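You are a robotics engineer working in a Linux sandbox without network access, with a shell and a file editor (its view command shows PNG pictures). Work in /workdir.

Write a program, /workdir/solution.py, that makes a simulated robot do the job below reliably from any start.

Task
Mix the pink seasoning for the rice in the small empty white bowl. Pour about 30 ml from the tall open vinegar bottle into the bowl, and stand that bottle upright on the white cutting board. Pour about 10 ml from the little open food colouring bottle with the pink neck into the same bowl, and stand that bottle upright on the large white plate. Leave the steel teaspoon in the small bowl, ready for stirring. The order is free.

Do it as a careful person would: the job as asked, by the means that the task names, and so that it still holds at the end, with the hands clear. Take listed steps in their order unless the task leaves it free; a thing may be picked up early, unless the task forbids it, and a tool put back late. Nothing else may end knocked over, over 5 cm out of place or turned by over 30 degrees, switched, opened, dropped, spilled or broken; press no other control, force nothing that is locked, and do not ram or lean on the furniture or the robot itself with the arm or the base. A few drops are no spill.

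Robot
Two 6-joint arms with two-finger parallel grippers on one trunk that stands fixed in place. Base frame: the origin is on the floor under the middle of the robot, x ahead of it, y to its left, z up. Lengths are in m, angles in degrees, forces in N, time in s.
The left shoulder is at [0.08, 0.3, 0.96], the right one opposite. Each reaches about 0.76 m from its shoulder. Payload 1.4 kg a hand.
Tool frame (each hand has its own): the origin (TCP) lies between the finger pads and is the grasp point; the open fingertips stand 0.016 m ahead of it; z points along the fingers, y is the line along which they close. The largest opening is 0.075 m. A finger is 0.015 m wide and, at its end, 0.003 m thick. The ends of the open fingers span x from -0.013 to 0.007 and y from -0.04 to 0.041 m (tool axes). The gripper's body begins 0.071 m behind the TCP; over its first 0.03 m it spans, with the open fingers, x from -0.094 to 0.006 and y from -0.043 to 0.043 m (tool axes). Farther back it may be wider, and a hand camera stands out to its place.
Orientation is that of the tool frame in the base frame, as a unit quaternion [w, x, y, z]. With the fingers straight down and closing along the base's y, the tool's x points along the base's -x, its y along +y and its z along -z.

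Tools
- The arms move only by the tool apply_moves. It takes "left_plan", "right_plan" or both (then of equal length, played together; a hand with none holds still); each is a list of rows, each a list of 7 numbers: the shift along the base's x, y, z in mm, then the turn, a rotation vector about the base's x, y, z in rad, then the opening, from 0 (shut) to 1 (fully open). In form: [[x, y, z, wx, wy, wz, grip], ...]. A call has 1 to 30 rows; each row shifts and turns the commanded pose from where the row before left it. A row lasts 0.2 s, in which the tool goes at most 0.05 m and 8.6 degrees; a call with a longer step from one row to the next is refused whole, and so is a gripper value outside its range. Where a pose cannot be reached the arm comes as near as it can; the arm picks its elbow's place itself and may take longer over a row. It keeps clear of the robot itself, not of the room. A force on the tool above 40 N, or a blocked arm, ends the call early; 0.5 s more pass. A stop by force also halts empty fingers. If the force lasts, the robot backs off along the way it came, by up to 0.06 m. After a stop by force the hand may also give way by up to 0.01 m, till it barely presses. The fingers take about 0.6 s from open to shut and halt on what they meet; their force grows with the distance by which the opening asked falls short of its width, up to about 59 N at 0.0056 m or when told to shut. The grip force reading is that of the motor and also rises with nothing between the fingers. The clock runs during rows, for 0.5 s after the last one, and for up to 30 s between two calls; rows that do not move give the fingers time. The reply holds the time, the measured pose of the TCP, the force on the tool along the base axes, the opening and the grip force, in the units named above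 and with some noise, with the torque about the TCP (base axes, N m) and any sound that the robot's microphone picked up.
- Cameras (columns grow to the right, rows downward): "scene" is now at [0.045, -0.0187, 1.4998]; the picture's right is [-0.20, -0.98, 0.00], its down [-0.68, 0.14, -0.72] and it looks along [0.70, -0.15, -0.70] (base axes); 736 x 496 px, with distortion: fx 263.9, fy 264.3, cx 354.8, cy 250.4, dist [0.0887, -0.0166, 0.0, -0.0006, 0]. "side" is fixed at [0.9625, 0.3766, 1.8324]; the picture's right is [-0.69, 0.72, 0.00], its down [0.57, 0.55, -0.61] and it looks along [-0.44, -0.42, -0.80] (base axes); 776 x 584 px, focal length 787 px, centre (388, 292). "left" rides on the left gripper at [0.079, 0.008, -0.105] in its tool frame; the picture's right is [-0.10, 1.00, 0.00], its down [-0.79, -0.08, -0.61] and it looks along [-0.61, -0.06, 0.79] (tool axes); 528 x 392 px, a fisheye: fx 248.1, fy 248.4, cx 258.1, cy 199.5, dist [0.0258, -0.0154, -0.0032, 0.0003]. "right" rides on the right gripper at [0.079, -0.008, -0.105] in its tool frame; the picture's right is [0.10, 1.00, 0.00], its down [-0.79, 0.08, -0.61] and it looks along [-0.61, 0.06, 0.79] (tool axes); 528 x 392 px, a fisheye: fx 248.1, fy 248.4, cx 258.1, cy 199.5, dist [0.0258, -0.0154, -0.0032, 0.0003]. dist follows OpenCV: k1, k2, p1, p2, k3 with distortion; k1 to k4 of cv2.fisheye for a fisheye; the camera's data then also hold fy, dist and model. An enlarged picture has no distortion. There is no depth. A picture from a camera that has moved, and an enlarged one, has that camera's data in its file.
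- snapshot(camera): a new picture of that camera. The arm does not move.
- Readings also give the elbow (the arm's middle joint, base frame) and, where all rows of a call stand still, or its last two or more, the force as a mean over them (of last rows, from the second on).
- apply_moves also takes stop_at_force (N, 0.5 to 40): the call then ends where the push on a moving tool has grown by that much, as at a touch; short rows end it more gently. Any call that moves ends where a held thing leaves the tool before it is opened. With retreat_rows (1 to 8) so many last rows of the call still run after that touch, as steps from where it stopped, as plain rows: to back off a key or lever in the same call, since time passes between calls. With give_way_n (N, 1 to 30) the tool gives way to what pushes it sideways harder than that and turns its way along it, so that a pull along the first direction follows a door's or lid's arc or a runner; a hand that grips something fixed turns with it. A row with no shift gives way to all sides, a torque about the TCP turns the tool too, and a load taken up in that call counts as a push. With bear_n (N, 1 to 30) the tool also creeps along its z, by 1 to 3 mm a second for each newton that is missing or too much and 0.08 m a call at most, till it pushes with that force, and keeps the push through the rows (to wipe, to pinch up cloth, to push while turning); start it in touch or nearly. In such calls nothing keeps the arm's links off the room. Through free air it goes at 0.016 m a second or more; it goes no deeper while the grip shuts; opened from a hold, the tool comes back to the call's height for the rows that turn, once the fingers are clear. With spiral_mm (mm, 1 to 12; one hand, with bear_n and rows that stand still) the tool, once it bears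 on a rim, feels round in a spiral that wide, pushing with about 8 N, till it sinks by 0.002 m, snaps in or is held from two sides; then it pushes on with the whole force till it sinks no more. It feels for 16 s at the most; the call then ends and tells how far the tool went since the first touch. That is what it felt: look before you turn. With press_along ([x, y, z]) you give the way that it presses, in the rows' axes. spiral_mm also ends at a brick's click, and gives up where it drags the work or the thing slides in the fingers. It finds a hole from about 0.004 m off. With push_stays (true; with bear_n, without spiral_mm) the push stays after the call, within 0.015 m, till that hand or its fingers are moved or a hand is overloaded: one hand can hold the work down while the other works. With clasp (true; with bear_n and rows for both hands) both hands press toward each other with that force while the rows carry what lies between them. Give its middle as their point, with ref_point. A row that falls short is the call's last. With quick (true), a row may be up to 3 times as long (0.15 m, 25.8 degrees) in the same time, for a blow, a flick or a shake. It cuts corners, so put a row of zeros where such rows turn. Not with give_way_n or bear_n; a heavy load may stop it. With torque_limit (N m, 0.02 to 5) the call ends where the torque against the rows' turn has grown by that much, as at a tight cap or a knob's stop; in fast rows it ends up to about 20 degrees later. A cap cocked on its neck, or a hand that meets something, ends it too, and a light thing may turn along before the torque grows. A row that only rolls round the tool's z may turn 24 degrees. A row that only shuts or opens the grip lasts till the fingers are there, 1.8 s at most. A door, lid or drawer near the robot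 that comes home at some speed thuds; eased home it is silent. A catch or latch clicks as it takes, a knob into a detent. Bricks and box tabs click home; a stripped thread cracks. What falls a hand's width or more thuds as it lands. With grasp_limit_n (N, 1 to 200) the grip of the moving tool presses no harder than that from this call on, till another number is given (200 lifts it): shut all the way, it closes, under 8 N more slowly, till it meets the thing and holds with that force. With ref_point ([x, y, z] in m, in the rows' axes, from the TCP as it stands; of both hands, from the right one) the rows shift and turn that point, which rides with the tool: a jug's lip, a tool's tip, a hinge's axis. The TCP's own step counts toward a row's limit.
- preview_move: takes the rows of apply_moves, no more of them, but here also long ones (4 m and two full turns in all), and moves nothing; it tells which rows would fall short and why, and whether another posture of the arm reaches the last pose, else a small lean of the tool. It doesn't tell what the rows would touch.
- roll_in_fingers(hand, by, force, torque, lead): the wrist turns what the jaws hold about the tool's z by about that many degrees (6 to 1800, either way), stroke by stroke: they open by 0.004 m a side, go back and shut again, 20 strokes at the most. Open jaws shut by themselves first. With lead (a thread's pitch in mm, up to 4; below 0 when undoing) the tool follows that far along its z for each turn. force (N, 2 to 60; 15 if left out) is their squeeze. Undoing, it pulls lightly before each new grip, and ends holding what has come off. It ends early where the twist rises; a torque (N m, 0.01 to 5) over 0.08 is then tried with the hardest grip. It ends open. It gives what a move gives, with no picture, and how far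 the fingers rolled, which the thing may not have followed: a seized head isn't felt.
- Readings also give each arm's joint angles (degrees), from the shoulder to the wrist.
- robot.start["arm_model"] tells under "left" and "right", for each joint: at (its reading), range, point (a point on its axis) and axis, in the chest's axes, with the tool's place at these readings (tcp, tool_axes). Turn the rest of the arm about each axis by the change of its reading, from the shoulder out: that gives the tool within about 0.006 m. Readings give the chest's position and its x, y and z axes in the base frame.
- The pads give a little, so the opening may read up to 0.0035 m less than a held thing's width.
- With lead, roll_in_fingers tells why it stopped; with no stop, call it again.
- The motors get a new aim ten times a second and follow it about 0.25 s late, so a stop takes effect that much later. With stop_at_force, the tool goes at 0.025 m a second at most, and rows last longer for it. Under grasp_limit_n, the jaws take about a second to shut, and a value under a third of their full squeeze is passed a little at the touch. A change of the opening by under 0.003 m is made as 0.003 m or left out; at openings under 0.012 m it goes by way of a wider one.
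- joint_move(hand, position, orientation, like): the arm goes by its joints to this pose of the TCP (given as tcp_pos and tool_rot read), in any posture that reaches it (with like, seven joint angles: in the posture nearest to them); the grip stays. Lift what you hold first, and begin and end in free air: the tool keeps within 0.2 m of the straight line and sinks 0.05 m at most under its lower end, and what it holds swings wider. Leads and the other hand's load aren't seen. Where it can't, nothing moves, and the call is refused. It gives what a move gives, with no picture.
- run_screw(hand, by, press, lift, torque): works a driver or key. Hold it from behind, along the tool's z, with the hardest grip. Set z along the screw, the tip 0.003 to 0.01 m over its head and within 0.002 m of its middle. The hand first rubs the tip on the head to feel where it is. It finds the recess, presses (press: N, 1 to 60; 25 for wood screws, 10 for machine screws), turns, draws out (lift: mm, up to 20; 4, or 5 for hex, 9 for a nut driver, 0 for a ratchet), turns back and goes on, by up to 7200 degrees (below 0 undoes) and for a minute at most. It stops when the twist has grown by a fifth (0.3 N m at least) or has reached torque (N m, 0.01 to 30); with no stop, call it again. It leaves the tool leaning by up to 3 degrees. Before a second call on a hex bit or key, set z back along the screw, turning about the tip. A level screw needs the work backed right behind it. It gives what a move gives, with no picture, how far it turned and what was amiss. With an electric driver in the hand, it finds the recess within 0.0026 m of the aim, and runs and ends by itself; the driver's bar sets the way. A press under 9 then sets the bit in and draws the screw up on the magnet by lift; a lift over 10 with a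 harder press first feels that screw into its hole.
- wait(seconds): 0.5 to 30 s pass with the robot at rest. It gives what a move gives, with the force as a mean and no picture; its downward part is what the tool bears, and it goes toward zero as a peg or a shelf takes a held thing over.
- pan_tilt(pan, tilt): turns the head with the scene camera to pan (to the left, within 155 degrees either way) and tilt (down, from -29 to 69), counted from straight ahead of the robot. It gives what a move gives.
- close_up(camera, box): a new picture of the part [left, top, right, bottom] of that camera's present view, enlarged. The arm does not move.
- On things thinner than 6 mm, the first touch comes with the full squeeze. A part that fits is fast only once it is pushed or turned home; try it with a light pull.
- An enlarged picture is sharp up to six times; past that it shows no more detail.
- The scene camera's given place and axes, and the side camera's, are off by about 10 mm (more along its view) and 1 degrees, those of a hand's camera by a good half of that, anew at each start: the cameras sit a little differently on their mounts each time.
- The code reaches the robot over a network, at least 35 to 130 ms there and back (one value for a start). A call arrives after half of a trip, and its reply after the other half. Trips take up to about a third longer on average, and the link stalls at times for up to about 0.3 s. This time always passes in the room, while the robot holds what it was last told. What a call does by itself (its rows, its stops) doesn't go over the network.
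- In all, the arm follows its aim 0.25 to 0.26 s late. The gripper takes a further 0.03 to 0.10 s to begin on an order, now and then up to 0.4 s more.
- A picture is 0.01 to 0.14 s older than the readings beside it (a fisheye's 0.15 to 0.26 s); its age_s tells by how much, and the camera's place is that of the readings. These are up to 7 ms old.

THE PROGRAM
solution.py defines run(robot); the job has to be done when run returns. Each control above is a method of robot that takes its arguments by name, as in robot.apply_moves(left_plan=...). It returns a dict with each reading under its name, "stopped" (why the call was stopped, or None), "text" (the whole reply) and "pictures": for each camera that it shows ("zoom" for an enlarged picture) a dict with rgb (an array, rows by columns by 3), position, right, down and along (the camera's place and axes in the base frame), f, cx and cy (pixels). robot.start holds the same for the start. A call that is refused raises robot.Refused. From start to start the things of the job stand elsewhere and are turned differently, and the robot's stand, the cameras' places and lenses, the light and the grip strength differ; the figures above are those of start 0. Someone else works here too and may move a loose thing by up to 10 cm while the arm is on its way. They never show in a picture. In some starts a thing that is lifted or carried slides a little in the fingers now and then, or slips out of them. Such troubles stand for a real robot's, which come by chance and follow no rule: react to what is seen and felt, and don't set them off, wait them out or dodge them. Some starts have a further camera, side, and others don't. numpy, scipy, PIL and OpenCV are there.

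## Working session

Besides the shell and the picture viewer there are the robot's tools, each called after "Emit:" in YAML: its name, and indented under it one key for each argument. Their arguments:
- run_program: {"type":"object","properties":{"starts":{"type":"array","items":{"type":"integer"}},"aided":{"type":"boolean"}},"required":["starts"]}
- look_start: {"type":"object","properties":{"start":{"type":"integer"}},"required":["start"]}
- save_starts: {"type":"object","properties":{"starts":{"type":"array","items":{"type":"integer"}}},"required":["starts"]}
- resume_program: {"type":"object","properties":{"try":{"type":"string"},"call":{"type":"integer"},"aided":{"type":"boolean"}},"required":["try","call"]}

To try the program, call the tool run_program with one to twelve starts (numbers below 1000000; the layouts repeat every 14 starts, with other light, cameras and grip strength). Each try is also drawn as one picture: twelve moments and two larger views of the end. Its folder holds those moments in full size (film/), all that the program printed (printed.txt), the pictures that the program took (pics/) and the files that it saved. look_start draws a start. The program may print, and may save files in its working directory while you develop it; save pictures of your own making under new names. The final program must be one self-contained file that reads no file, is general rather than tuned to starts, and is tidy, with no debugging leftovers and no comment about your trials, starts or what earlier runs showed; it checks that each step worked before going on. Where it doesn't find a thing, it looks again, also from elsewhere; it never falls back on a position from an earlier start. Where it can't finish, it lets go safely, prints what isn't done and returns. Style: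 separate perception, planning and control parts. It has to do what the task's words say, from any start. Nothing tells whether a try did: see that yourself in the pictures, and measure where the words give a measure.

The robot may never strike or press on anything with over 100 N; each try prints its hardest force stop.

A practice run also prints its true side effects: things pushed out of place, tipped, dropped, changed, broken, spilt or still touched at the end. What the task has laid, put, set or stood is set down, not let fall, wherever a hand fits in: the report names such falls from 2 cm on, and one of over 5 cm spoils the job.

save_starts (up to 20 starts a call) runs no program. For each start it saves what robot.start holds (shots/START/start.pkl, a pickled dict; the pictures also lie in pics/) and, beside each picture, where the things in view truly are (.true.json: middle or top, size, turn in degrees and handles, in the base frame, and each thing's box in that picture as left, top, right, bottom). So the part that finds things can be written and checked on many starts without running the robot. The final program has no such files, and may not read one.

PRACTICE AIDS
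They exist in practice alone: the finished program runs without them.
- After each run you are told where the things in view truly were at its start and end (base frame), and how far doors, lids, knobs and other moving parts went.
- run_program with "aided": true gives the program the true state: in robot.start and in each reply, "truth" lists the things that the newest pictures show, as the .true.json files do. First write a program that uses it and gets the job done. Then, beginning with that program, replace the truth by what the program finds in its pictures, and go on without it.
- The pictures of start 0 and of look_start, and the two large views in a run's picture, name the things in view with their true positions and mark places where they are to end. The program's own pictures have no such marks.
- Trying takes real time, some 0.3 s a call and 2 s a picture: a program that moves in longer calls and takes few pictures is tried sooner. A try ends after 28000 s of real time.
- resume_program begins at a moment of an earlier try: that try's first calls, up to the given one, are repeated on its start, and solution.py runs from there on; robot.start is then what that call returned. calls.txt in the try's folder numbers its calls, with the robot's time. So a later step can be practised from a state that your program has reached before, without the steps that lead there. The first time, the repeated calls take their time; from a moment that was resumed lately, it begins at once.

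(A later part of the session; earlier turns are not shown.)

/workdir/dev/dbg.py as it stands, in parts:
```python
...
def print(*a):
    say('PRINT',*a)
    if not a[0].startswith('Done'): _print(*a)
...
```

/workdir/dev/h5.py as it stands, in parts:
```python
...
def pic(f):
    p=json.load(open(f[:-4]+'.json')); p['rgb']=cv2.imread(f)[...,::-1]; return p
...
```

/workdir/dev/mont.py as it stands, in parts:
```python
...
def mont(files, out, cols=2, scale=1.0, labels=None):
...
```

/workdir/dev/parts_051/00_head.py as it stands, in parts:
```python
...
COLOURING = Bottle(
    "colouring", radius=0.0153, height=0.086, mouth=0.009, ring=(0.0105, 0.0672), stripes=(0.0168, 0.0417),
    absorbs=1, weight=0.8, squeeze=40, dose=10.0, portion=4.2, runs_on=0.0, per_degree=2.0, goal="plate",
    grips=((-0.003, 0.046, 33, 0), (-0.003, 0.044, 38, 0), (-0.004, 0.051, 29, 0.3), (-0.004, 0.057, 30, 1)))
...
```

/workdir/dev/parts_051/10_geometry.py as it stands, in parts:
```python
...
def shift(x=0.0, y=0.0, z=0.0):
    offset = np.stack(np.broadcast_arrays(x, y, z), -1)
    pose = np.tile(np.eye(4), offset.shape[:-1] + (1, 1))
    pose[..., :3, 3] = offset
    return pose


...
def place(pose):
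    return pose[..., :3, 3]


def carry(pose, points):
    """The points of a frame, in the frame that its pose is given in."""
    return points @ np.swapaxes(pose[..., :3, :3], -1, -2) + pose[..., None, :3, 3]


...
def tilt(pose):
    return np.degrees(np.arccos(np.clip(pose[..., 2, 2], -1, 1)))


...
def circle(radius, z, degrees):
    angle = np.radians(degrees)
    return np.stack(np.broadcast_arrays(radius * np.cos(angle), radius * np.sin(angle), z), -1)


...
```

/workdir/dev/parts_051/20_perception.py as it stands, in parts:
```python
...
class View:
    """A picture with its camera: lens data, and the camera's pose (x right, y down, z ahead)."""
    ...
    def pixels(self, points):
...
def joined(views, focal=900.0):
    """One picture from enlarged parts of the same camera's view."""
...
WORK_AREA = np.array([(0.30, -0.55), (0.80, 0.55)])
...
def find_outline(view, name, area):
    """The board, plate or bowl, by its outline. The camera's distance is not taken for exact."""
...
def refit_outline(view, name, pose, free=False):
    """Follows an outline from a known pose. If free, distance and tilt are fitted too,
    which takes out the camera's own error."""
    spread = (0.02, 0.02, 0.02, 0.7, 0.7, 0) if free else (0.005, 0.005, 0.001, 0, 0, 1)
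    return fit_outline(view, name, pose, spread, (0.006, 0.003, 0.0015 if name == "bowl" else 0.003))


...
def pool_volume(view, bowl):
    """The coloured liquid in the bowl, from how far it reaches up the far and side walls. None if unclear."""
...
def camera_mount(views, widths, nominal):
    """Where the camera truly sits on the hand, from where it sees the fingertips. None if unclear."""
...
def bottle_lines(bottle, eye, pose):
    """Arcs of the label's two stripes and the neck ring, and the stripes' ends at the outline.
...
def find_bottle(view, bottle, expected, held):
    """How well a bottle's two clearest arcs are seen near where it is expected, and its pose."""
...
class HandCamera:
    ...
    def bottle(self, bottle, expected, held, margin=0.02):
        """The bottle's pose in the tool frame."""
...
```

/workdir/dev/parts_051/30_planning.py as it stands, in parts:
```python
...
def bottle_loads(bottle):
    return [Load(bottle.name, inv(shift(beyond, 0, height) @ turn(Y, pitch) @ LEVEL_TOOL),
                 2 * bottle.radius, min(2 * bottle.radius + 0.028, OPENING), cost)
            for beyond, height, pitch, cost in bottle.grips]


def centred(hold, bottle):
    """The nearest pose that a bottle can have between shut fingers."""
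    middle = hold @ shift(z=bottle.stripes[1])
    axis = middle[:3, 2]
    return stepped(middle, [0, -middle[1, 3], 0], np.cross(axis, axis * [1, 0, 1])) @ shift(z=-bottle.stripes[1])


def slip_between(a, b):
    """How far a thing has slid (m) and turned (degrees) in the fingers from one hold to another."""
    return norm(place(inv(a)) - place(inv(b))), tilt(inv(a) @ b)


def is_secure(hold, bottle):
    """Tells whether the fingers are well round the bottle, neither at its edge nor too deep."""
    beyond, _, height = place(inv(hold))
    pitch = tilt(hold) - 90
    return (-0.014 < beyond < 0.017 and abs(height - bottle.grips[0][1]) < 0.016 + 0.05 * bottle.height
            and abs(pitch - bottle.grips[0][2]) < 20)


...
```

```bash
cd /workdir; ls runs/052_start285 runs/052_start285/pics | head -80; sed -n 25,60p runs/052_start285/calls.txt | cut -c1-220; cat runs/052_start285/printed.txt | head -30; cat dev/h5.py; cat dev/mont.py
```

```text
runs/052_start285:
calls.txt
film
film.png
pics
printed.txt
solution.py

runs/052_start285/pics:
000_left.json
000_left.png
000_right.json
000_right.png
000_scene.json
000_scene.png
000_side.json
000_side.png
007_left.json
007_left.png
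011_zoom.json
011_zoom.png
015_zoom.json
015_zoom.png
016_right.json
016_right.png
020_zoom.json
020_zoom.png
024_zoom.json
024_zoom.png
026_scene.json
026_scene.png
027_zoom.json
027_zoom.png
028_zoom.json
028_zoom.png
029_zoom.json
029_zoom.png
031_zoom.json
031_zoom.png
036_zoom.json
036_zoom.png
037_zoom.json
037_zoom.png
038_zoom.json
038_zoom.png
040_zoom.json
040_zoom.png
044_zoom.json
044_zoom.png
049_zoom.json
049_zoom.png
056_zoom.json
056_zoom.png
057_zoom.json
057_zoom.png
063_zoom.json
063_zoom.png
064_zoom.json
064_zoom.png
065_zoom.json
065_zoom.png
067_zoom.json
067_zoom.png
073_zoom.json
073_zoom.png
075_zoom.json
075_zoom.png
079_zoom.json
079_zoom.png
081_zoom.json
081_zoom.png
082_zoom.json
082_zoom.png
088_zoom.json
088_zoom.png
089_zoom.json
089_zoom.png
090_zoom.json
090_zoom.png
092_zoom.json
25 31.8 s close_up
26 31.9 s close_up
27 34.3 s apply_moves
28 38.8 s apply_moves
29 39.6 s apply_moves
30 39.6 s close_up
31 40.7 s close_up
32 40.8 s close_up
33 41.9 s apply_moves
34 42.0 s close_up
35 44.2 s apply_moves
36 45.2 s apply_moves
37 45.3 s close_up
38 49.0 s apply_moves
39 50.0 s apply_moves
40 51.0 s apply_moves
41 51.0 s close_up
42 52.7 s apply_moves
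43 54.7 s apply_moves
44 55.7 s wait
45 57.7 s apply_moves
46 59.8 s apply_moves
47 59.9 s close_up
48 60.5 s close_up
49 63.1 s apply_moves
50 64.1 s wait
51 68.6 s apply_moves
52 68.7 s close_up
53 68.8 s close_up
54 75.0 s close_up
55 75.1 s close_up
56 77.6 s apply_moves
57 81.7 s apply_moves
58 82.4 s apply_moves
59 83.4 s apply_moves
60 83.5 s close_up
Trying again: the left arm has stopped in row 9 (left hand): the held thing left the tool; the commanded pose is now the measured one
Trying again: the left hand's camera does not find the colouring bottle
Trying again: the left hand's camera does not find the colouring bottle
Trying again: the left hand's camera does not find the colouring bottle
Trying again: the left hand's camera does not find the colouring bottle
Trying again: the left hand's camera does not find the colouring bottle
Trying again: the left hand's camera does not find the colouring bottle
Trying again: the left hand's camera does not find the colouring bottle
Trying again: the left hand's camera does not find the colouring bottle
Trying again: the left hand's camera does not find the colouring bottle
Trying again: the left hand's camera does not find the colouring bottle
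Trying again: the left hand's camera does not find the colouring bottle
Giving up on the step serve
Cannot go on: GiveUp('no more vinegar comes out')
Giving up on the step serve
NOT done: 0.0 of 10 ml colouring poured
NOT done: colouring bottle on the plate
NOT done: 0.0 of 30 ml vinegar poured
NOT done: vinegar bottle on the board
Done: spoon in the bowl
import sys,json,glob,cv2,numpy as np
sys.path.insert(0,'/workdir'); from solution import *
def pic(f):
    p=json.load(open(f[:-4]+'.json')); p['rgb']=cv2.imread(f)[...,::-1]; return p
if __name__=='__main__':
  d='../runs/042_start252/pics/'; ims=[]
  for a in (231,236,240,244,248):
    v=joined([View(pic(d+f'{k}_zoom.png')) for k in (a,a+1)])
    s,p=find_ring(v,VINEGAR,WORK_AREA,COUNTER); s2,p2=find_ring(v,VINEGAR,area_round(shift(.762,-.089),.04),COUNTER+.011)
    print(a,round(s,2),place(p).round(3),round(s2,2),place(p2).round(3))
    c=v.pixels(np.array([.762,-.089,1.03])).astype(int)
    ims.append(cv2.resize(v.rgb[max(c[1]-90,0):c[1]+110,c[0]-50:c[0]+50][...,::-1].astype(np.uint8),(300,600),interpolation=cv2.INTER_CUBIC))
  r=cv2.imread(d+'251_right.png'); cv2.imwrite('../view/a.png',np.hstack(ims+[cv2.resize(r,(808,600))]))
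import sys
from PIL import Image, ImageDraw
def mont(files, out, cols=2, scale=1.0, labels=None):
    ims=[Image.open(f).convert('RGB') if isinstance(f,str) else Image.fromarray(f) for f in files]
    if scale!=1: ims=[i.resize((int(i.width*scale),int(i.height*scale)),Image.LANCZOS) for i in ims]
    w=max(i.width for i in ims); h=max(i.height for i in ims)
    rows=(len(ims)+cols-1)//cols
    M=Image.new('RGB',(w*cols,h*rows))
    for k,i in enumerate(ims):
        M.paste(i,((k%cols)*w,(k//cols)*h))
        t=labels[k] if labels else (files[k][-28:] if isinstance(files[k],str) else str(k))
        ImageDraw.Draw(M).text(((k%cols)*w+3,(k//cols)*h+3),t,fill=(255,0,0))
    M.save(out)
if __name__=='__main__':
    mont(sys.argv[4:],sys.argv[1],int(sys.argv[2]),float(sys.argv[3]))
```

```bash
cd /workdir; sed -n 44,160p runs/052_start287/calls.txt | cut -c1-160; cat runs/052_start287/printed.txt | head -30; ls runs/052_start287/pics | grep png | tr '\n' ' '
```

```text
44 57.0 s wait
45 58.9 s apply_moves
46 60.9 s apply_moves
47 60.9 s close_up
48 61.6 s close_up
49 68.2 s apply_moves
50 68.2 s close_up
51 71.5 s apply_moves
52 73.2 s apply_moves
53 73.3 s close_up
54 77.9 s apply_moves
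55 80.3 s apply_moves
56 80.3 s close_up
57 80.4 s close_up
58 85.1 s apply_moves
59 87.4 s apply_moves
60 87.5 s close_up
61 87.6 s close_up
62 92.6 s apply_moves
63 95.1 s apply_moves
64 95.2 s close_up
65 95.2 s close_up
66 100.1 s apply_moves
67 102.6 s apply_moves
68 102.7 s close_up
69 102.8 s close_up
70 107.8 s apply_moves
71 110.5 s apply_moves
72 110.6 s close_up
73 110.7 s close_up
74 115.7 s apply_moves
75 118.5 s apply_moves
76 118.5 s close_up
77 120.6 s wait
78 120.7 s close_up
79 120.8 s close_up
80 126.0 s apply_moves
81 128.7 s apply_moves
82 128.8 s close_up
83 130.9 s wait
84 130.9 s close_up
85 131.0 s close_up
86 136.4 s apply_moves
87 139.2 s apply_moves
88 139.2 s close_up
89 139.3 s close_up
90 144.5 s apply_moves
91 147.2 s apply_moves
92 147.3 s close_up
93 147.4 s close_up
94 152.8 s apply_moves
95 155.6 s apply_moves
96 155.6 s close_up
97 155.7 s close_up
98 160.9 s apply_moves
99 163.7 s apply_moves
100 163.8 s close_up
101 163.8 s close_up
102 169.3 s apply_moves
103 172.0 s apply_moves
104 172.1 s close_up
105 172.2 s close_up
106 177.7 s apply_moves
107 180.6 s apply_moves
108 180.6 s close_up
109 180.7 s close_up
110 186.1 s apply_moves
111 188.9 s apply_moves
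112 188.9 s close_up
113 191.0 s wait
114 191.1 s close_up
115 191.1 s close_up
116 197.8 s apply_moves
117 198.8 s apply_moves
118 198.8 s close_up
119 199.3 s close_up
120 201.7 s apply_moves
121 202.7 s apply_moves
122 203.6 s apply_moves
123 204.6 s apply_moves
124 206.4 s apply_moves
125 206.4 s close_up
126 206.9 s close_up
127 208.5 s apply_moves
128 210.7 s apply_moves
129 214.5 s apply_moves
130 214.6 s close_up
131 214.6 s close_up
132 220.4 s close_up
133 220.5 s close_up
134 222.0 s apply_moves
135 227.8 s apply_moves
136 228.6 s apply_moves
137 228.6 s close_up
138 230.6 s apply_moves
139 230.6 s close_up
140 233.1 s apply_moves
141 234.0 s apply_moves
142 234.0 s close_up
143 237.5 s apply_moves
144 237.5 s close_up
145 239.4 s apply_moves
146 241.1 s apply_moves
147 242.2 s wait
148 244.1 s apply_moves
149 246.1 s apply_moves
150 246.1 s close_up
151 253.1 s apply_moves
152 254.0 s apply_moves
153 254.1 s close_up
154 254.2 s close_up
155 256.6 s apply_moves
156 257.5 s apply_moves
157 258.5 s apply_moves
158 259.4 s apply_moves
159 261.2 s apply_moves
160 261.2 s close_up
Trying again: the right arm has stopped in row 8 (right hand): the held thing left the tool; the commanded pose is now the measured one
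Done: 18.8 of 10 ml colouring poured
Done: colouring bottle on the plate
Done: 28.0 of 30 ml vinegar poured
Done: vinegar bottle on the board
Done: spoon in the bowl
000_left.png 000_right.png 000_scene.png 000_side.png 007_left.png 011_zoom.png 015_zoom.png 016_right.png 020_zoom.png 024_zoom.png 026_scene.png 027_zoom.png 028_zoom.png 029_zoom.png 031_zoom.png 037_zoom.png 039_zoom.png 044_zoom.png 049_zoom.png 056_zoom.png 057_zoom.png 061_zoom.png 065_zoom.png 069_zoom.png 070_zoom.png 074_zoom.png 075_zoom.png 079_zoom.png 080_zoom.png 084_zoom.png 085_zoom.png 089_zoom.png 090_zoom.png 094_zoom.png 096_zoom.png 097_zoom.png 101_zoom.png 103_zoom.png 104_zoom.png 108_zoom.png 109_zoom.png 113_zoom.png 114_zoom.png 118_zoom.png 119_zoom.png 123_zoom.png 124_zoom.png 128_zoom.png 129_zoom.png 132_zoom.png 133_zoom.png 137_zoom.png 139_zoom.png 140_zoom.png 144_zoom.png 145_zoom.png 151_zoom.png 152_zoom.png 157_zoom.png 158_zoom.png 159_zoom.png 161_zoom.png 165_zoom.png 167_zoom.png 171_zoom.png 173_zoom.png 180_zoom.png 183_zoom.png 184_zoom.png 191_zoom.png 195_zoom.png 196_zoom.png 197_zoom.png 199_zoom.png 200_zoom.png 201_zoom.png 202_zoom.png 203_zoom.png 205_zoom.png 211_zoom.png 214_zoom.png 216_zoom.png 219_zoom.png 226_right.png 227_zoom.png 229_zoom.png 232_right.png 236_zoom.png 237_right.png 240_zoom.png 241_right.png 245_zoom.png 246_right.png 249_zoom.png 250_right.png 253_zoom.png 254_right.png 258_zoom.png 259_right.png 262_zoom.png 264_zoom.png 265_right.png 269_zoom.png 271_zoom.png 272_right.png 275_zoom.png 277_zoom.png 278_right.png 282_zoom.png 284_zoom.png 285_right.png 288_zoom.png 289_right.png 293_right.png 296_right.png 299_right.png 303_zoom.png 304_zoom.png 305_zoom.png 306_zoom.png 313_zoom.png 316_zoom.png 318_zoom.png 321_zoom.png 327_zoom.png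 332_zoom.png 333_zoom.png 336_zoom.png 337_right.png 342_right.png 346_zoom.png 347_zoom.png 348_zoom.png 350_zoom.png 351_zoom.png 352_zoom.png 353_zoom.png 354_zoom.png 355_zoom.png 361_zoom.png 362_zoom.png 363_zoom.png 373_zoom.png 384_zoom.png 385_zoom.png 386_zoom.png 388_zoom.png 389_zoom.png 394_zoom.png 402_zoom.png 415_zoom.png 422_zoom.png 423_zoom.png 424_zoom.png 
```

```bash
cd /workdir/dev; cat > i1.py <<'EOF'
import sys,json,glob,cv2,numpy as np
from h5 import *
from mont import mont
d='../runs/052_start287/pics/'
fs=sorted(glob.glob(d+'*_zoom.png'))
fs=[f for f in fs if 56<=int(f.split('/')[-1][:3])<=145]
ims=[];labels=[]
for f in fs:
    p=pic(f)
    if p['position'][2]<1.4: continue
    v=View(p)
    if v.focal[0]<1500: continue
    s,b=find_outline(v,'bowl',WORK_AREA) if not ims else (1,b0)
    if not ims:
        s,b0=refit_outline(v,'bowl',b,free=True)
    s,b=refit_outline(v,'bowl',b0)
    vol=pool_volume(v,b)
    print(f[-12:],round(s,2),vol)
    ims.append(np.ascontiguousarray(cv2.resize(p['rgb'],(300,300))));labels.append(f'{f[-12:-9]} {vol if vol is None else round(vol,1)}')
mont(ims,'../view/a.png',6,1.0,labels)
EOF
python3 i1.py; python3 mont.py ../view/b.png 3 0.8 ../runs/052_start285/pics/0{44,49,56,57}_zoom.png
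```

```text
057_zoom.png 0.25 0.0
061_zoom.png 0.25 0.0
069_zoom.png 0.25 0.0
074_zoom.png 0.26 0.0
079_zoom.png 0.28 0.0
084_zoom.png 0.22 0.0
089_zoom.png 0.21 0.0
094_zoom.png 0.29 0.0
096_zoom.png 0.2 0.0
101_zoom.png 0.25 0.0
103_zoom.png 0.28 0.0
108_zoom.png 0.27 0.0
113_zoom.png 0.23 0.0
118_zoom.png 0.28 0.0
123_zoom.png 0.25 0.0
128_zoom.png 0.29 27.58379198236128
132_zoom.png 0.26 0.0
137_zoom.png 0.26 0.0
139_zoom.png 0.24 0.0
```

View /workdir/view/a.png

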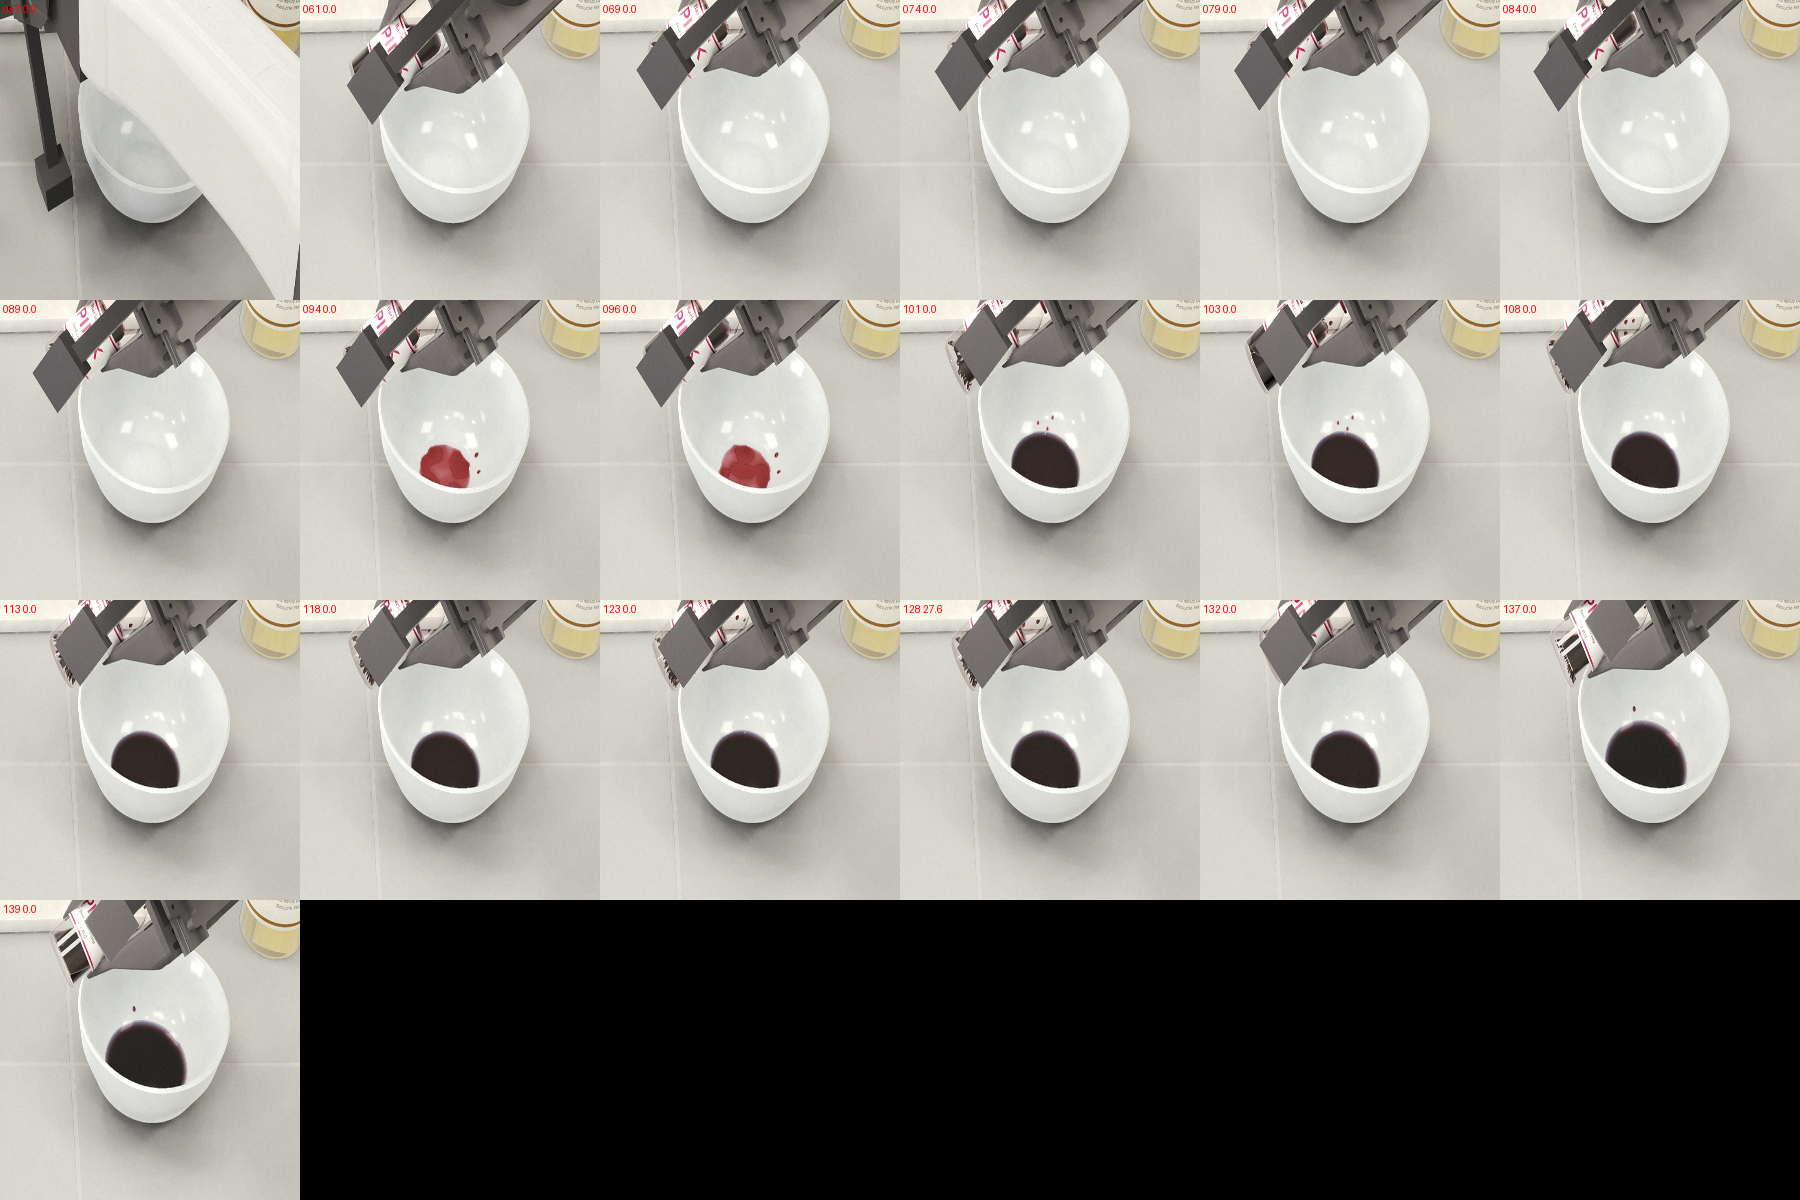

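View /workdir/view/b.png

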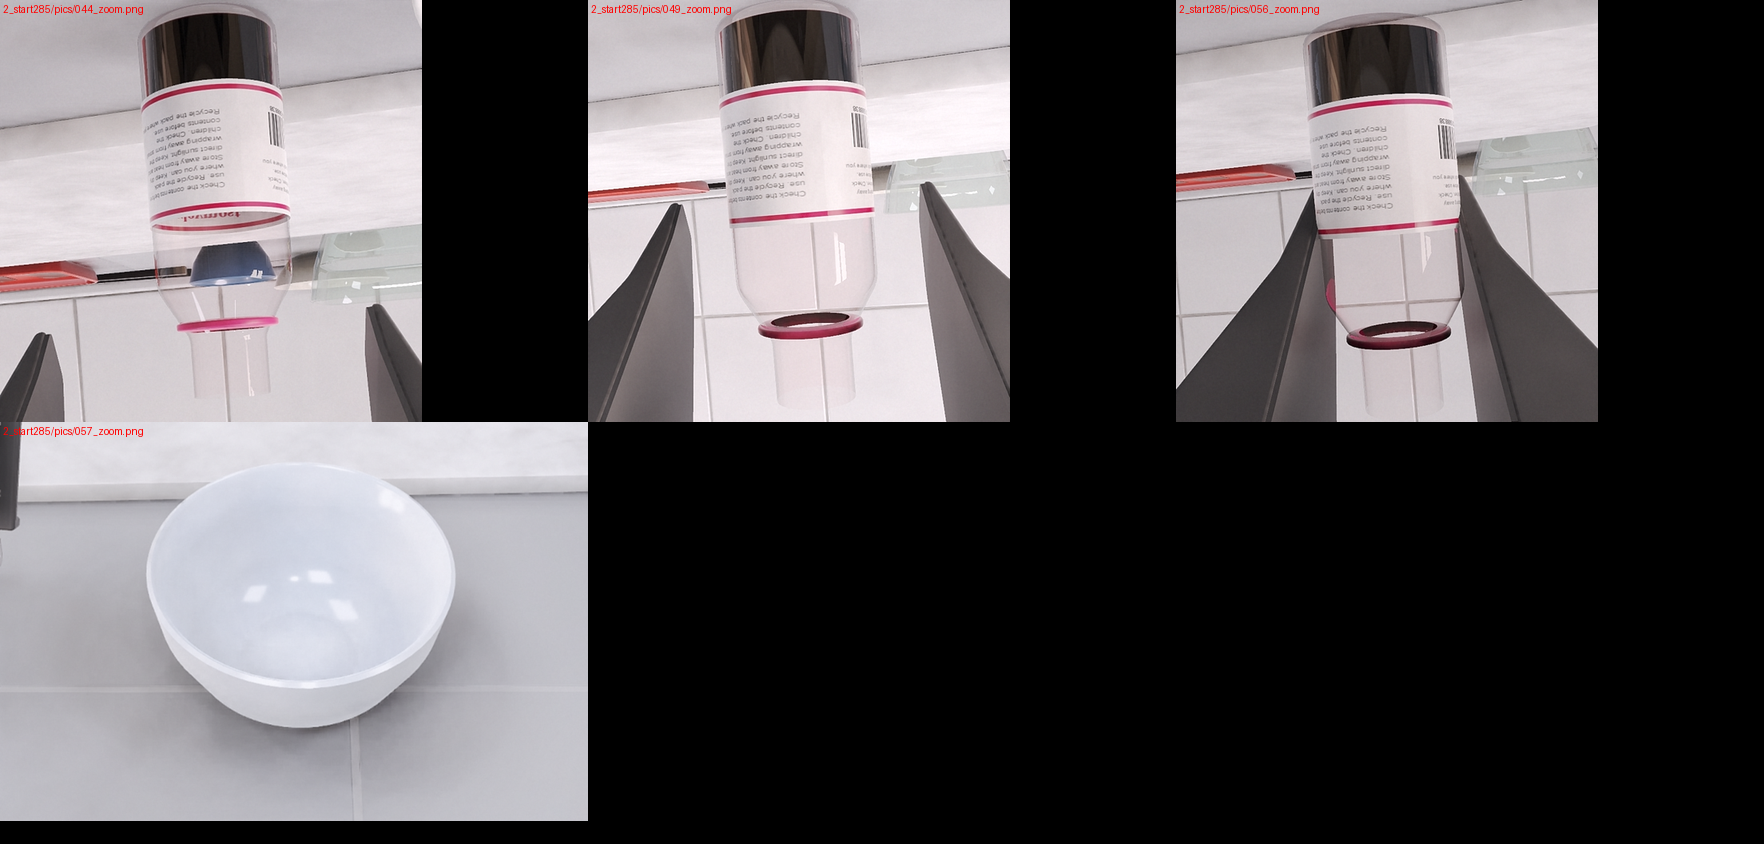

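```bash
cd /workdir/dev; cat > i1.py <<'EOF'
import sys,json,glob,cv2,numpy as np
from h5 import *
from mont import mont
d='../runs/052_start287/pics/'
fs=sorted(glob.glob(d+'*_zoom.png'))
n=lambda f:int(f.split('/')[-1][:3])
ov=joined([View(pic(d+f'{k:03d}_zoom.png')) for k in (27,28)])
s,b=find_outline(ov,'bowl',WORK_AREA); print(s,place(b))
s,b0=refit_outline(View(pic(d+'029_zoom.png')),'bowl',b,free=True)
ims=[];labels=[]
for f in fs:
    if not 56<=n(f)<=152: continue
    p=pic(f); v=View(p)
    if p['position'][2]<1.4:
        ims.append(np.ascontiguousarray(cv2.resize(p['rgb'],(300,300))));labels.append(f'{f[-12:-9]}')
        print('      ',n(f),'hand cam',np.round(p['position'],4),np.round(p['along'],3))
        continue
    if v.focal[0]<1500: continue
    s,b=refit_outline(v,'bowl',b0)
    print(n(f),round(s,2),pool_volume(v,b))
mont(ims,'../view/a.png',6,1.0,labels)
EOF
python3 i1.py
```

```text
0.9672131147540983 [ 0.56928396 -0.1403154   0.9       ]
       56 hand cam [ 0.5235 -0.0364  0.97  ] [0.934 0.314 0.168]
57 0.56 0.0
61 0.78 0.0
       65 hand cam [ 0.4434 -0.0448  1.1148] [ 0.786 -0.304 -0.538]
69 0.82 0.0
       70 hand cam [ 0.4441 -0.0428  1.1122] [ 0.789 -0.331 -0.518]
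74 0.8 0.0
       75 hand cam [ 0.4436 -0.0419  1.1124] [ 0.79  -0.334 -0.515]
79 0.84 0.0
       80 hand cam [ 0.4439 -0.0416  1.1126] [ 0.79  -0.333 -0.514]
84 0.8 0.0
       85 hand cam [ 0.444  -0.0413  1.1118] [ 0.791 -0.331 -0.514]
89 0.82 0.0
       90 hand cam [ 0.4437 -0.0408  1.1116] [ 0.791 -0.334 -0.513]
94 0.84 1.899109401639178
96 0.82 1.8164988877143549
       97 hand cam [ 0.4455 -0.0423  1.112 ] [ 0.788 -0.321 -0.526]
101 0.87 7.084590299789642
103 0.82 7.149417125925639
       104 hand cam [ 0.4459 -0.0507  1.1205] [ 0.779 -0.266 -0.567]
108 0.84 7.234065997877826
       109 hand cam [ 0.4465 -0.0487  1.1175] [ 0.784 -0.29  -0.549]
113 0.88 7.361540091648804
       114 hand cam [ 0.4465 -0.0506  1.1205] [ 0.782 -0.27  -0.561]
118 0.84 7.329547832893968
       119 hand cam [ 0.4465 -0.0499  1.1193] [ 0.78  -0.255 -0.572]
123 0.81 7.531299923287374
       124 hand cam [ 0.4451 -0.0522  1.1203] [ 0.777 -0.257 -0.574]
128 0.81 7.602372630459622
       129 hand cam [ 0.4452 -0.0517  1.1198] [ 0.778 -0.257 -0.573]
132 0.84 7.587972872551814
       133 hand cam [ 0.445  -0.0528  1.1212] [ 0.778 -0.253 -0.575]
137 0.85 18.979645962861067
139 0.81 19.153134909330376
       140 hand cam [ 0.4489 -0.0622  1.1244] [ 0.747 -0.11  -0.655]
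       144 hand cam [ 0.3071 -0.2419  0.9832] [ 0.945  0.32  -0.069]
       145 hand cam [ 0.3071 -0.2419  0.9832] [ 0.945  0.32  -0.069]
       151 hand cam [ 0.3122 -0.2399  0.9443] [ 0.947  0.318 -0.04 ]
       152 hand cam [ 0.3122 -0.2399  0.9443] [ 0.947  0.318 -0.04 ]
```

View /workdir/view/a.png

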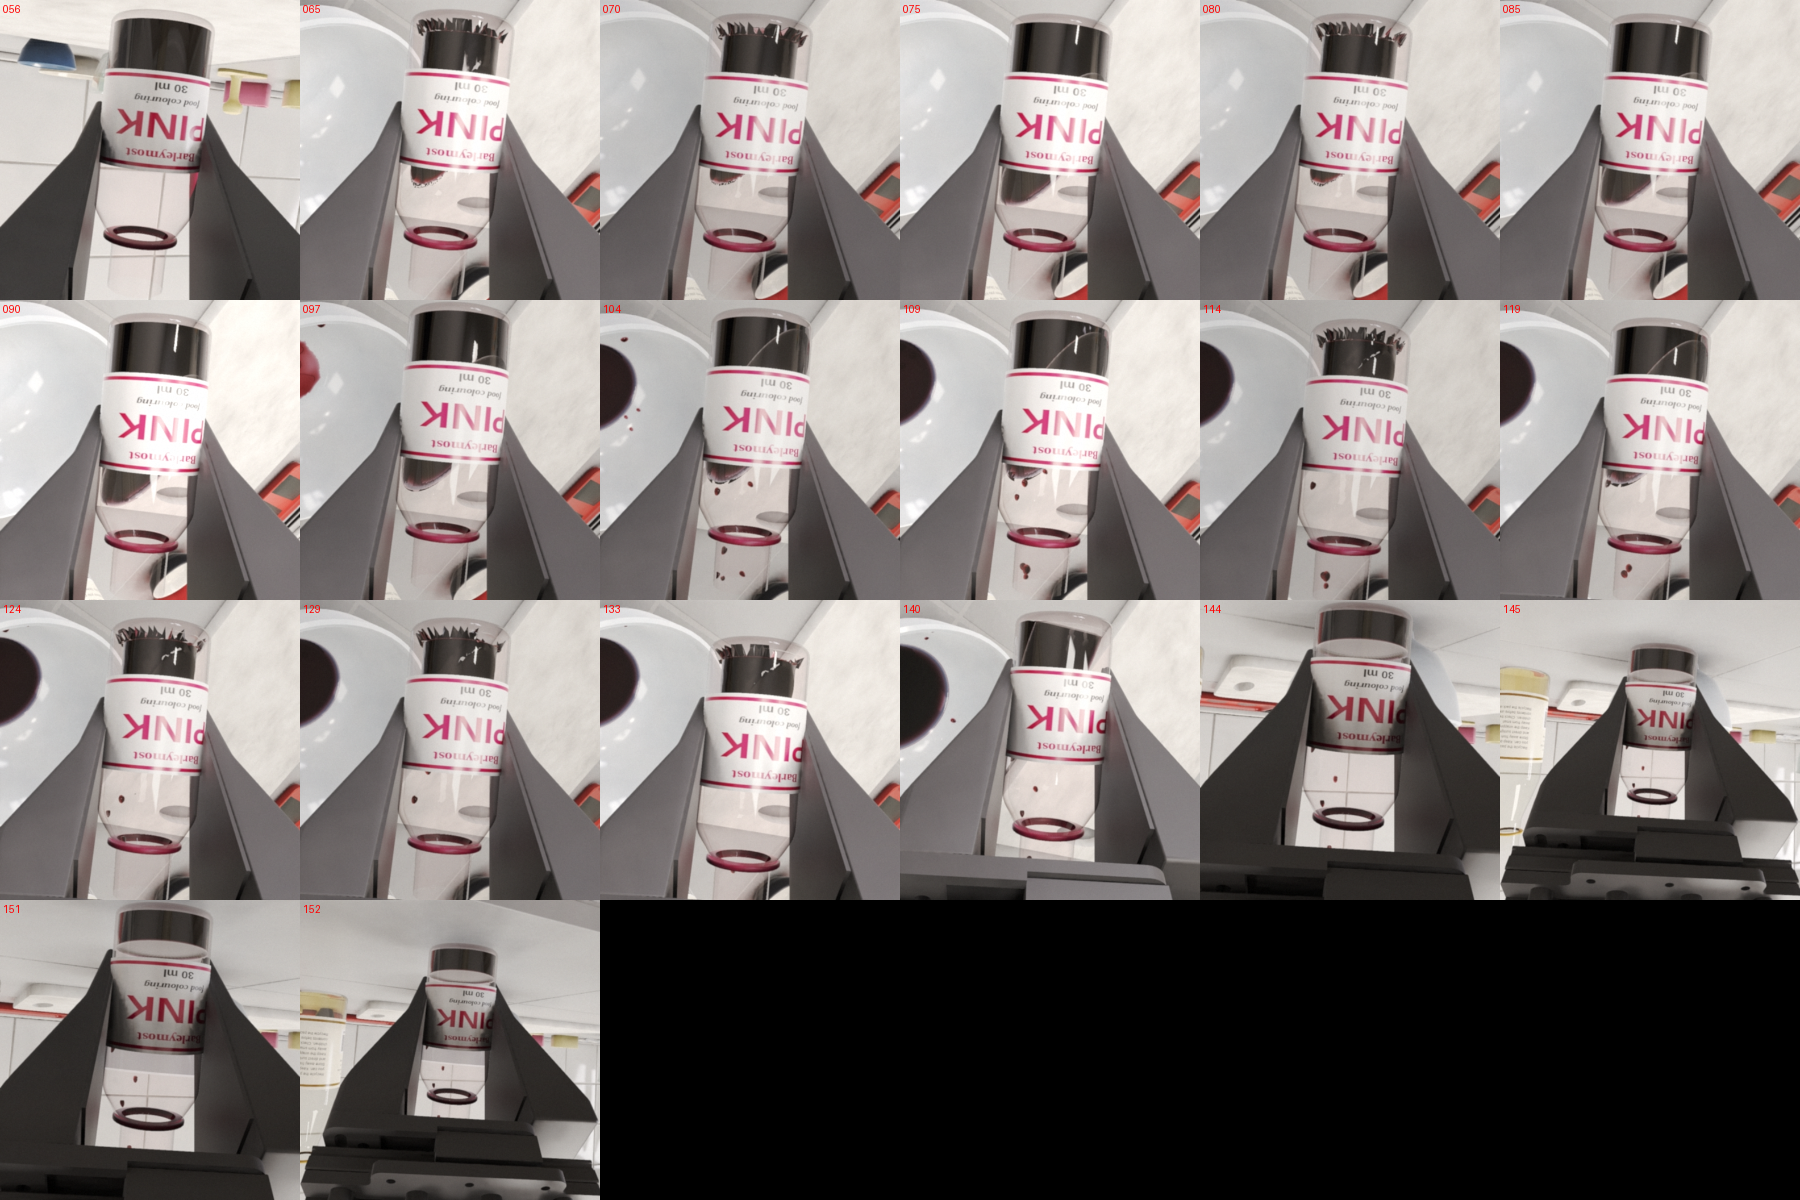

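```bash
cd /workdir/dev; cat > i2.py <<'EOF'
import sys,json,glob,cv2,numpy as np
from h5 import *
from mont import mont
d='../runs/052_start287/pics/'
# nominal mount of left camera
def mount(hand):
    s=1 if hand=='left' else -1
    m=shift(0.079,0.008*s,-0.105)
    axes=np.array([[-0.10*s,1,0],[-0.79,-0.08*s,-0.61],[-0.61,-0.06*s,0.79]])
    m[:3,:3]=Rotation.from_matrix(axes.T).as_matrix(); return m
print(open(d+'049_zoom.json').read())
m=mount('left')
vs=[View(pic(d+f'{k:03d}_zoom.png'),m) for k in (11,15)]
m2=camera_mount(vs,[0.075,0.03],m); print(m2 is not None)
if m2 is not None: m=m2
hold=bottle_loads(COLOURING)[0].hold
for k in (49,56,65,70,75,80,85,90,97,104,109,114,119,124,129,133,140,144,145,151,152):
    p=pic(d+f'{k:03d}_zoom.png'); v=View(p,m)
    seen,h=find_bottle(v,COLOURING,hold,True)
    h=centred(h,COLOURING)
    sl=slip_between(hold,h)
    print(k,round(seen,2),'beyond,height',np.round(place(inv(h))*1000,1),'pitch',round(tilt(h)-90,1),'slip',round(sl[0]*1000,1),round(sl[1],1),is_secure(h,COLOURING),'f',round(p['f']),round(p['cx']),round(p['cy']))
    if sl[0]>0.003 or sl[1]>1.2: hold=h
EOF
python3 i2.py; python3 mont.py ../view/b.png 4 1.0 ../runs/052_start287/pics/{124,129,133,140}_zoom.png
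```

```text
{"position": [0.5212, -0.037, 0.9397], "right": [-0.3062, 0.9501, -0.0594], "down": [-0.1608, 0.0098, 0.9869], "along": [0.9383, 0.3117, 0.1498], "f": 814.7, "cx": 233.3, "cy": 291.6, "age_s": 0.203}
True
49 0.75 beyond,height [-23.6  -0.   34.5] pitch 33.6 slip 23.6 0.7 False f 815 233 292
56 0.62 beyond,height [-21.1  -0.1  33.9] pitch 36.4 slip 2.5 2.8 False f 816 237 281
65 0.75 beyond,height [-20.8   0.   32.7] pitch 32.0 slip 1.3 4.4 False f 816 237 281
70 0.75 beyond,height [-20.9   0.   32.6] pitch 31.6 slip 0.1 0.3 False f 810 235 286
75 0.79 beyond,height [-20.8   0.   32.5] pitch 31.4 slip 0.2 0.6 False f 810 235 286
80 0.75 beyond,height [-20.8   0.   32.6] pitch 31.6 slip 0.1 0.4 False f 810 235 286
85 0.83 beyond,height [-20.8   0.   32.5] pitch 31.3 slip 0.2 0.7 False f 810 235 286
90 0.83 beyond,height [-19.8   0.   32.5] pitch 31.6 slip 1.0 0.4 False f 810 235 286
97 0.92 beyond,height [-19.9  -0.   35.6] pitch 33.8 slip 3.0 1.8 False f 810 235 282
104 0.83 beyond,height [-20.2  -0.   35.7] pitch 34.4 slip 0.2 0.6 False f 799 239 289
109 0.92 beyond,height [-19.9  -0.   35.5] pitch 33.7 slip 0.1 0.1 False f 797 238 293
114 0.92 beyond,height [-19.7  -0.1  33.2] pitch 35.3 slip 2.4 1.5 False f 799 239 289
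119 0.92 beyond,height [-20.2  -0.1  30.7] pitch 36.4 slip 2.6 1.0 False f 800 241 271
124 1.0 beyond,height [-19.3  -0.1  30.4] pitch 35.2 slip 2.8 0.1 False f 800 241 271
129 1.0 beyond,height [-19.3  -0.1  30.2] pitch 35.0 slip 3.0 0.4 False f 800 241 271
133 0.67 beyond,height [-16.6  -0.2  25.9] pitch 44.3 slip 7.9 9.0 False f 800 241 271
140 0.58 beyond,height [-16.5  -0.2  22.4] pitch 44.6 slip 3.5 0.3 False f 781 252 201
144 0.38 beyond,height [-14.7  -0.2  22.1] pitch 44.2 slip 1.8 0.4 False f 778 252 184
145 0.25 beyond,height [-20.7  -0.2  23. ] pitch 45.2 slip 4.2 0.5 False f 551 261 203
151 0.46 beyond,height [-17.1  -0.1  46.6] pitch 39.5 slip 23.8 5.6 False f 778 252 184
152 0.08 beyond,height [-24.   -0.1  23. ] pitch 41.1 slip 24.6 1.6 False f 551 261 203
```

View /workdir/view/b.png

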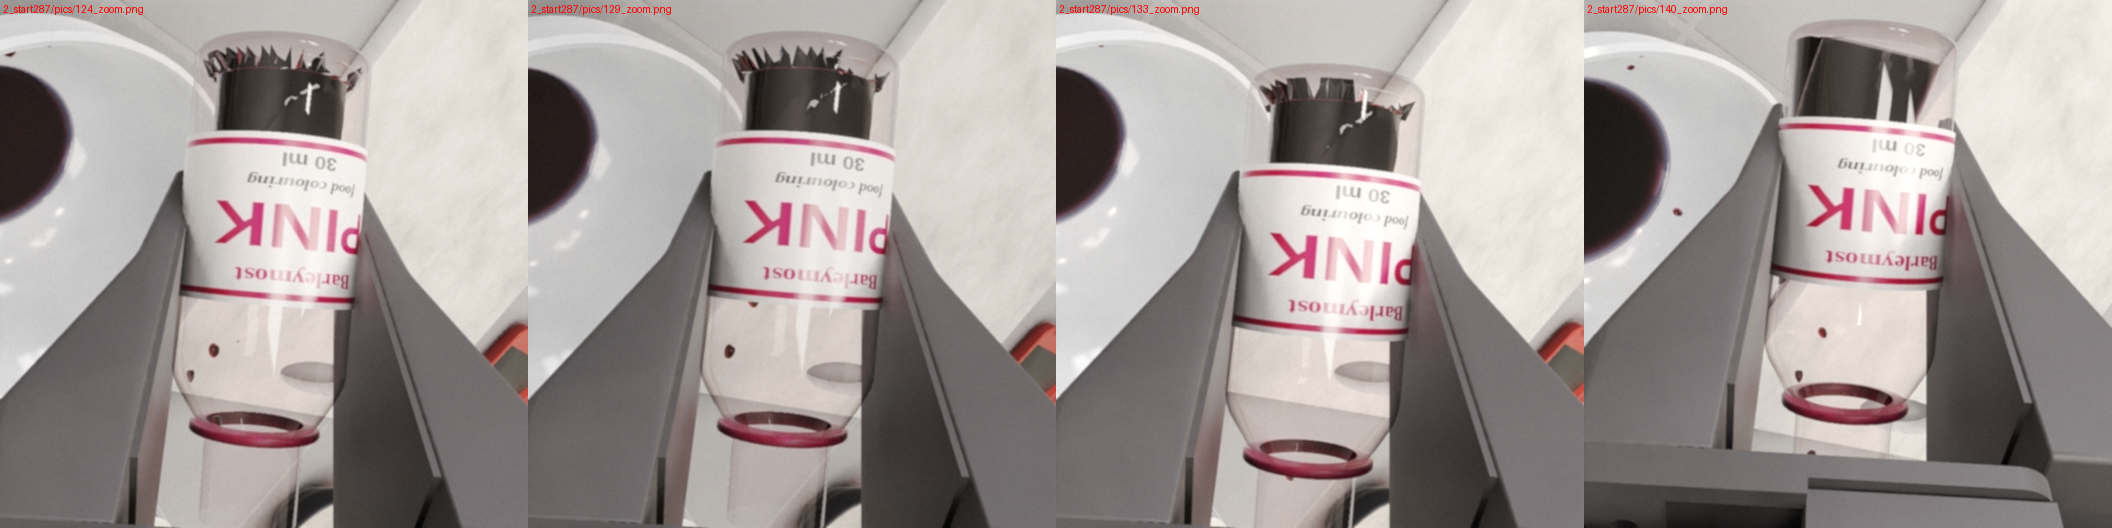

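```bash
cd /workdir/dev; sed -i "s/m=mount('left')/m=mount('right')/; s/for k in (11,15)/for k in (20,24)/" i2.py; python3 i2.py
```

```text
{"position": [0.5212, -0.037, 0.9397], "right": [-0.3062, 0.9501, -0.0594], "down": [-0.1608, 0.0098, 0.9869], "along": [0.9383, 0.3117, 0.1498], "f": 814.7, "cx": 233.3, "cy": 291.6, "age_s": 0.203}
True
49 0.79 beyond,height [-4.9 -0.  40.6] pitch 31.0 slip 5.7 2.0 True f 815 233 292
56 0.62 beyond,height [-2.8 -0.  38.3] pitch 30.4 slip 3.1 0.5 True f 816 237 281
65 0.88 beyond,height [-2.3  0.  38.7] pitch 28.1 slip 0.6 2.3 True f 816 237 281
70 0.83 beyond,height [-2.4 -0.  38.6] pitch 28.5 slip 0.1 0.3 True f 810 235 286
75 0.83 beyond,height [-2.7 -0.  38.6] pitch 28.6 slip 0.4 0.4 True f 810 235 286
80 0.88 beyond,height [-2.5  0.  38.6] pitch 28.4 slip 0.2 0.3 True f 810 235 286
85 0.83 beyond,height [-2.7 -0.  38.6] pitch 28.7 slip 0.4 0.5 True f 810 235 286
90 0.92 beyond,height [-2.   0.  38.5] pitch 29.5 slip 0.4 1.4 True f 810 235 286
97 0.92 beyond,height [-2.2  0.  40.9] pitch 32.0 slip 2.4 2.4 True f 810 235 282
104 0.92 beyond,height [-1.9  0.  40.9] pitch 31.5 slip 0.3 0.5 True f 799 239 289
109 0.92 beyond,height [-2.6  0.  40.8] pitch 32.8 slip 0.4 0.8 True f 797 238 293
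114 1.0 beyond,height [-1.9  0.  37.9] pitch 34.0 slip 3.0 2.1 True f 799 239 289
119 0.96 beyond,height [-1.8  0.  35.2] pitch 34.2 slip 2.7 0.2 True f 800 241 271
124 1.0 beyond,height [-1.7  0.  35.2] pitch 34.2 slip 2.8 0.2 True f 800 241 271
129 1.0 beyond,height [-1.7  0.  35.2] pitch 34.0 slip 2.7 0.0 True f 800 241 271
133 0.79 beyond,height [ 1.3  0.  27.8] pitch 43.7 slip 10.6 9.7 True f 800 241 271
140 0.62 beyond,height [ 0.8  0.  24.2] pitch 44.5 slip 3.6 0.7 False f 781 252 201
144 0.5 beyond,height [ 1.8  0.  50.6] pitch 36.5 slip 26.4 8.0 True f 778 252 184
145 0.29 beyond,height [ 2.5  0.  25.4] pitch 37.6 slip 25.3 1.1 False f 551 261 203
151 0.46 beyond,height [ 1.5  0.  50.5] pitch 36.9 slip 25.2 0.6 True f 778 252 184
152 0.25 beyond,height [ 1.3  0.  25.4] pitch 37.8 slip 25.1 0.8 False f 551 261 203
```

```bash
cd /workdir/dev; cat > i3.py <<'EOF'
import sys,json,glob,cv2,numpy as np
from h5 import *
from mont import mont
def mount(hand):
    s=1 if hand=='left' else -1
    m=shift(0.079,0.008*s,-0.105)
    axes=np.array([[-0.10*s,1,0],[-0.79,-0.08*s,-0.61],[-0.61,-0.06*s,0.79]])
    m[:3,:3]=Rotation.from_matrix(axes.T).as_matrix(); return m
def draw(v,bottle,h,S=1.5):
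    im=np.ascontiguousarray(cv2.resize(v.rgb.astype(np.uint8),None,fx=S,fy=S,interpolation=cv2.INTER_CUBIC))
    mid=h@shift(z=bottle.stripes[1])
    for L in bottle_lines(bottle,place(v.pose),mid)[:5]:
        for p in v.pixels(carry(mid,L.points)): cv2.circle(im,tuple(((p+.5)*S-.5).round().astype(int).tolist()),2,(0,255,0),-1)
    for r,z in (bottle.ring,(bottle.radius,0.002),(bottle.mouth,bottle.height)):
        for p in v.pixels(carry(h,circle(r,z,np.arange(0,360,8.)))): cv2.circle(im,tuple(((p+.5)*S-.5).round().astype(int).tolist()),1,(0,120,255),-1)
    return im
if __name__=='__main__':
    d='../runs/052_start287/pics/'
    m=mount('right')
    m=camera_mount([View(pic(d+f'{k:03d}_zoom.png'),m) for k in (20,24)],[0.075,0.03],m)
    hold=bottle_loads(COLOURING)[0].hold
    ims=[];lab=[]
    for k in (49,56,65,70,75,80,85,90,97,104,109,114,119,124,129,133,140):
        v=View(pic(d+f'{k:03d}_zoom.png'),m)
        seen,h=find_bottle(v,COLOURING,hold,True); h=centred(h,COLOURING); sl=slip_between(hold,h)
        if sl[0]>0.003 or sl[1]>1.2: hold=h
        if k in (56,65,97,129,133,140):
            im=draw(v,COLOURING,h,1.6); ims.append(im[:,150:750]); lab.append(f'{k} {tilt(h)-90:.1f}')
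    mont(ims,'../view/a.png',3,1.0,lab)
EOF
python3 i3.py; cat ../runs/052_start285/pics/0{49,56}_zoom.json; ls ../runs/052_start285/film
```

```text
{"position": [0.4521, 0.1516, 0.9496], "right": [0.1842, 0.9813, 0.0572], "down": [-0.0781, -0.0433, 0.996], "along": [0.9798, -0.188, 0.0687], "f": 767.9, "cx": 257.2, "cy": 302.4, "age_s": 0.247}{"position": [0.4489, 0.1532, 0.9686], "right": [0.1863, 0.9806, 0.0613], "down": [-0.0543, -0.052, 0.9972], "along": [0.981, -0.1892, 0.0435], "f": 779.1, "cx": 257.2, "cy": 288.6, "age_s": 0.231}00_0s.png
01_23s.png
02_44s.png
03_69s.png
04_94s.png
05_121s.png
06_165s.png
07_208s.png
08_261s.png
09_327s.png
10_412s.png
11_513s.png
```

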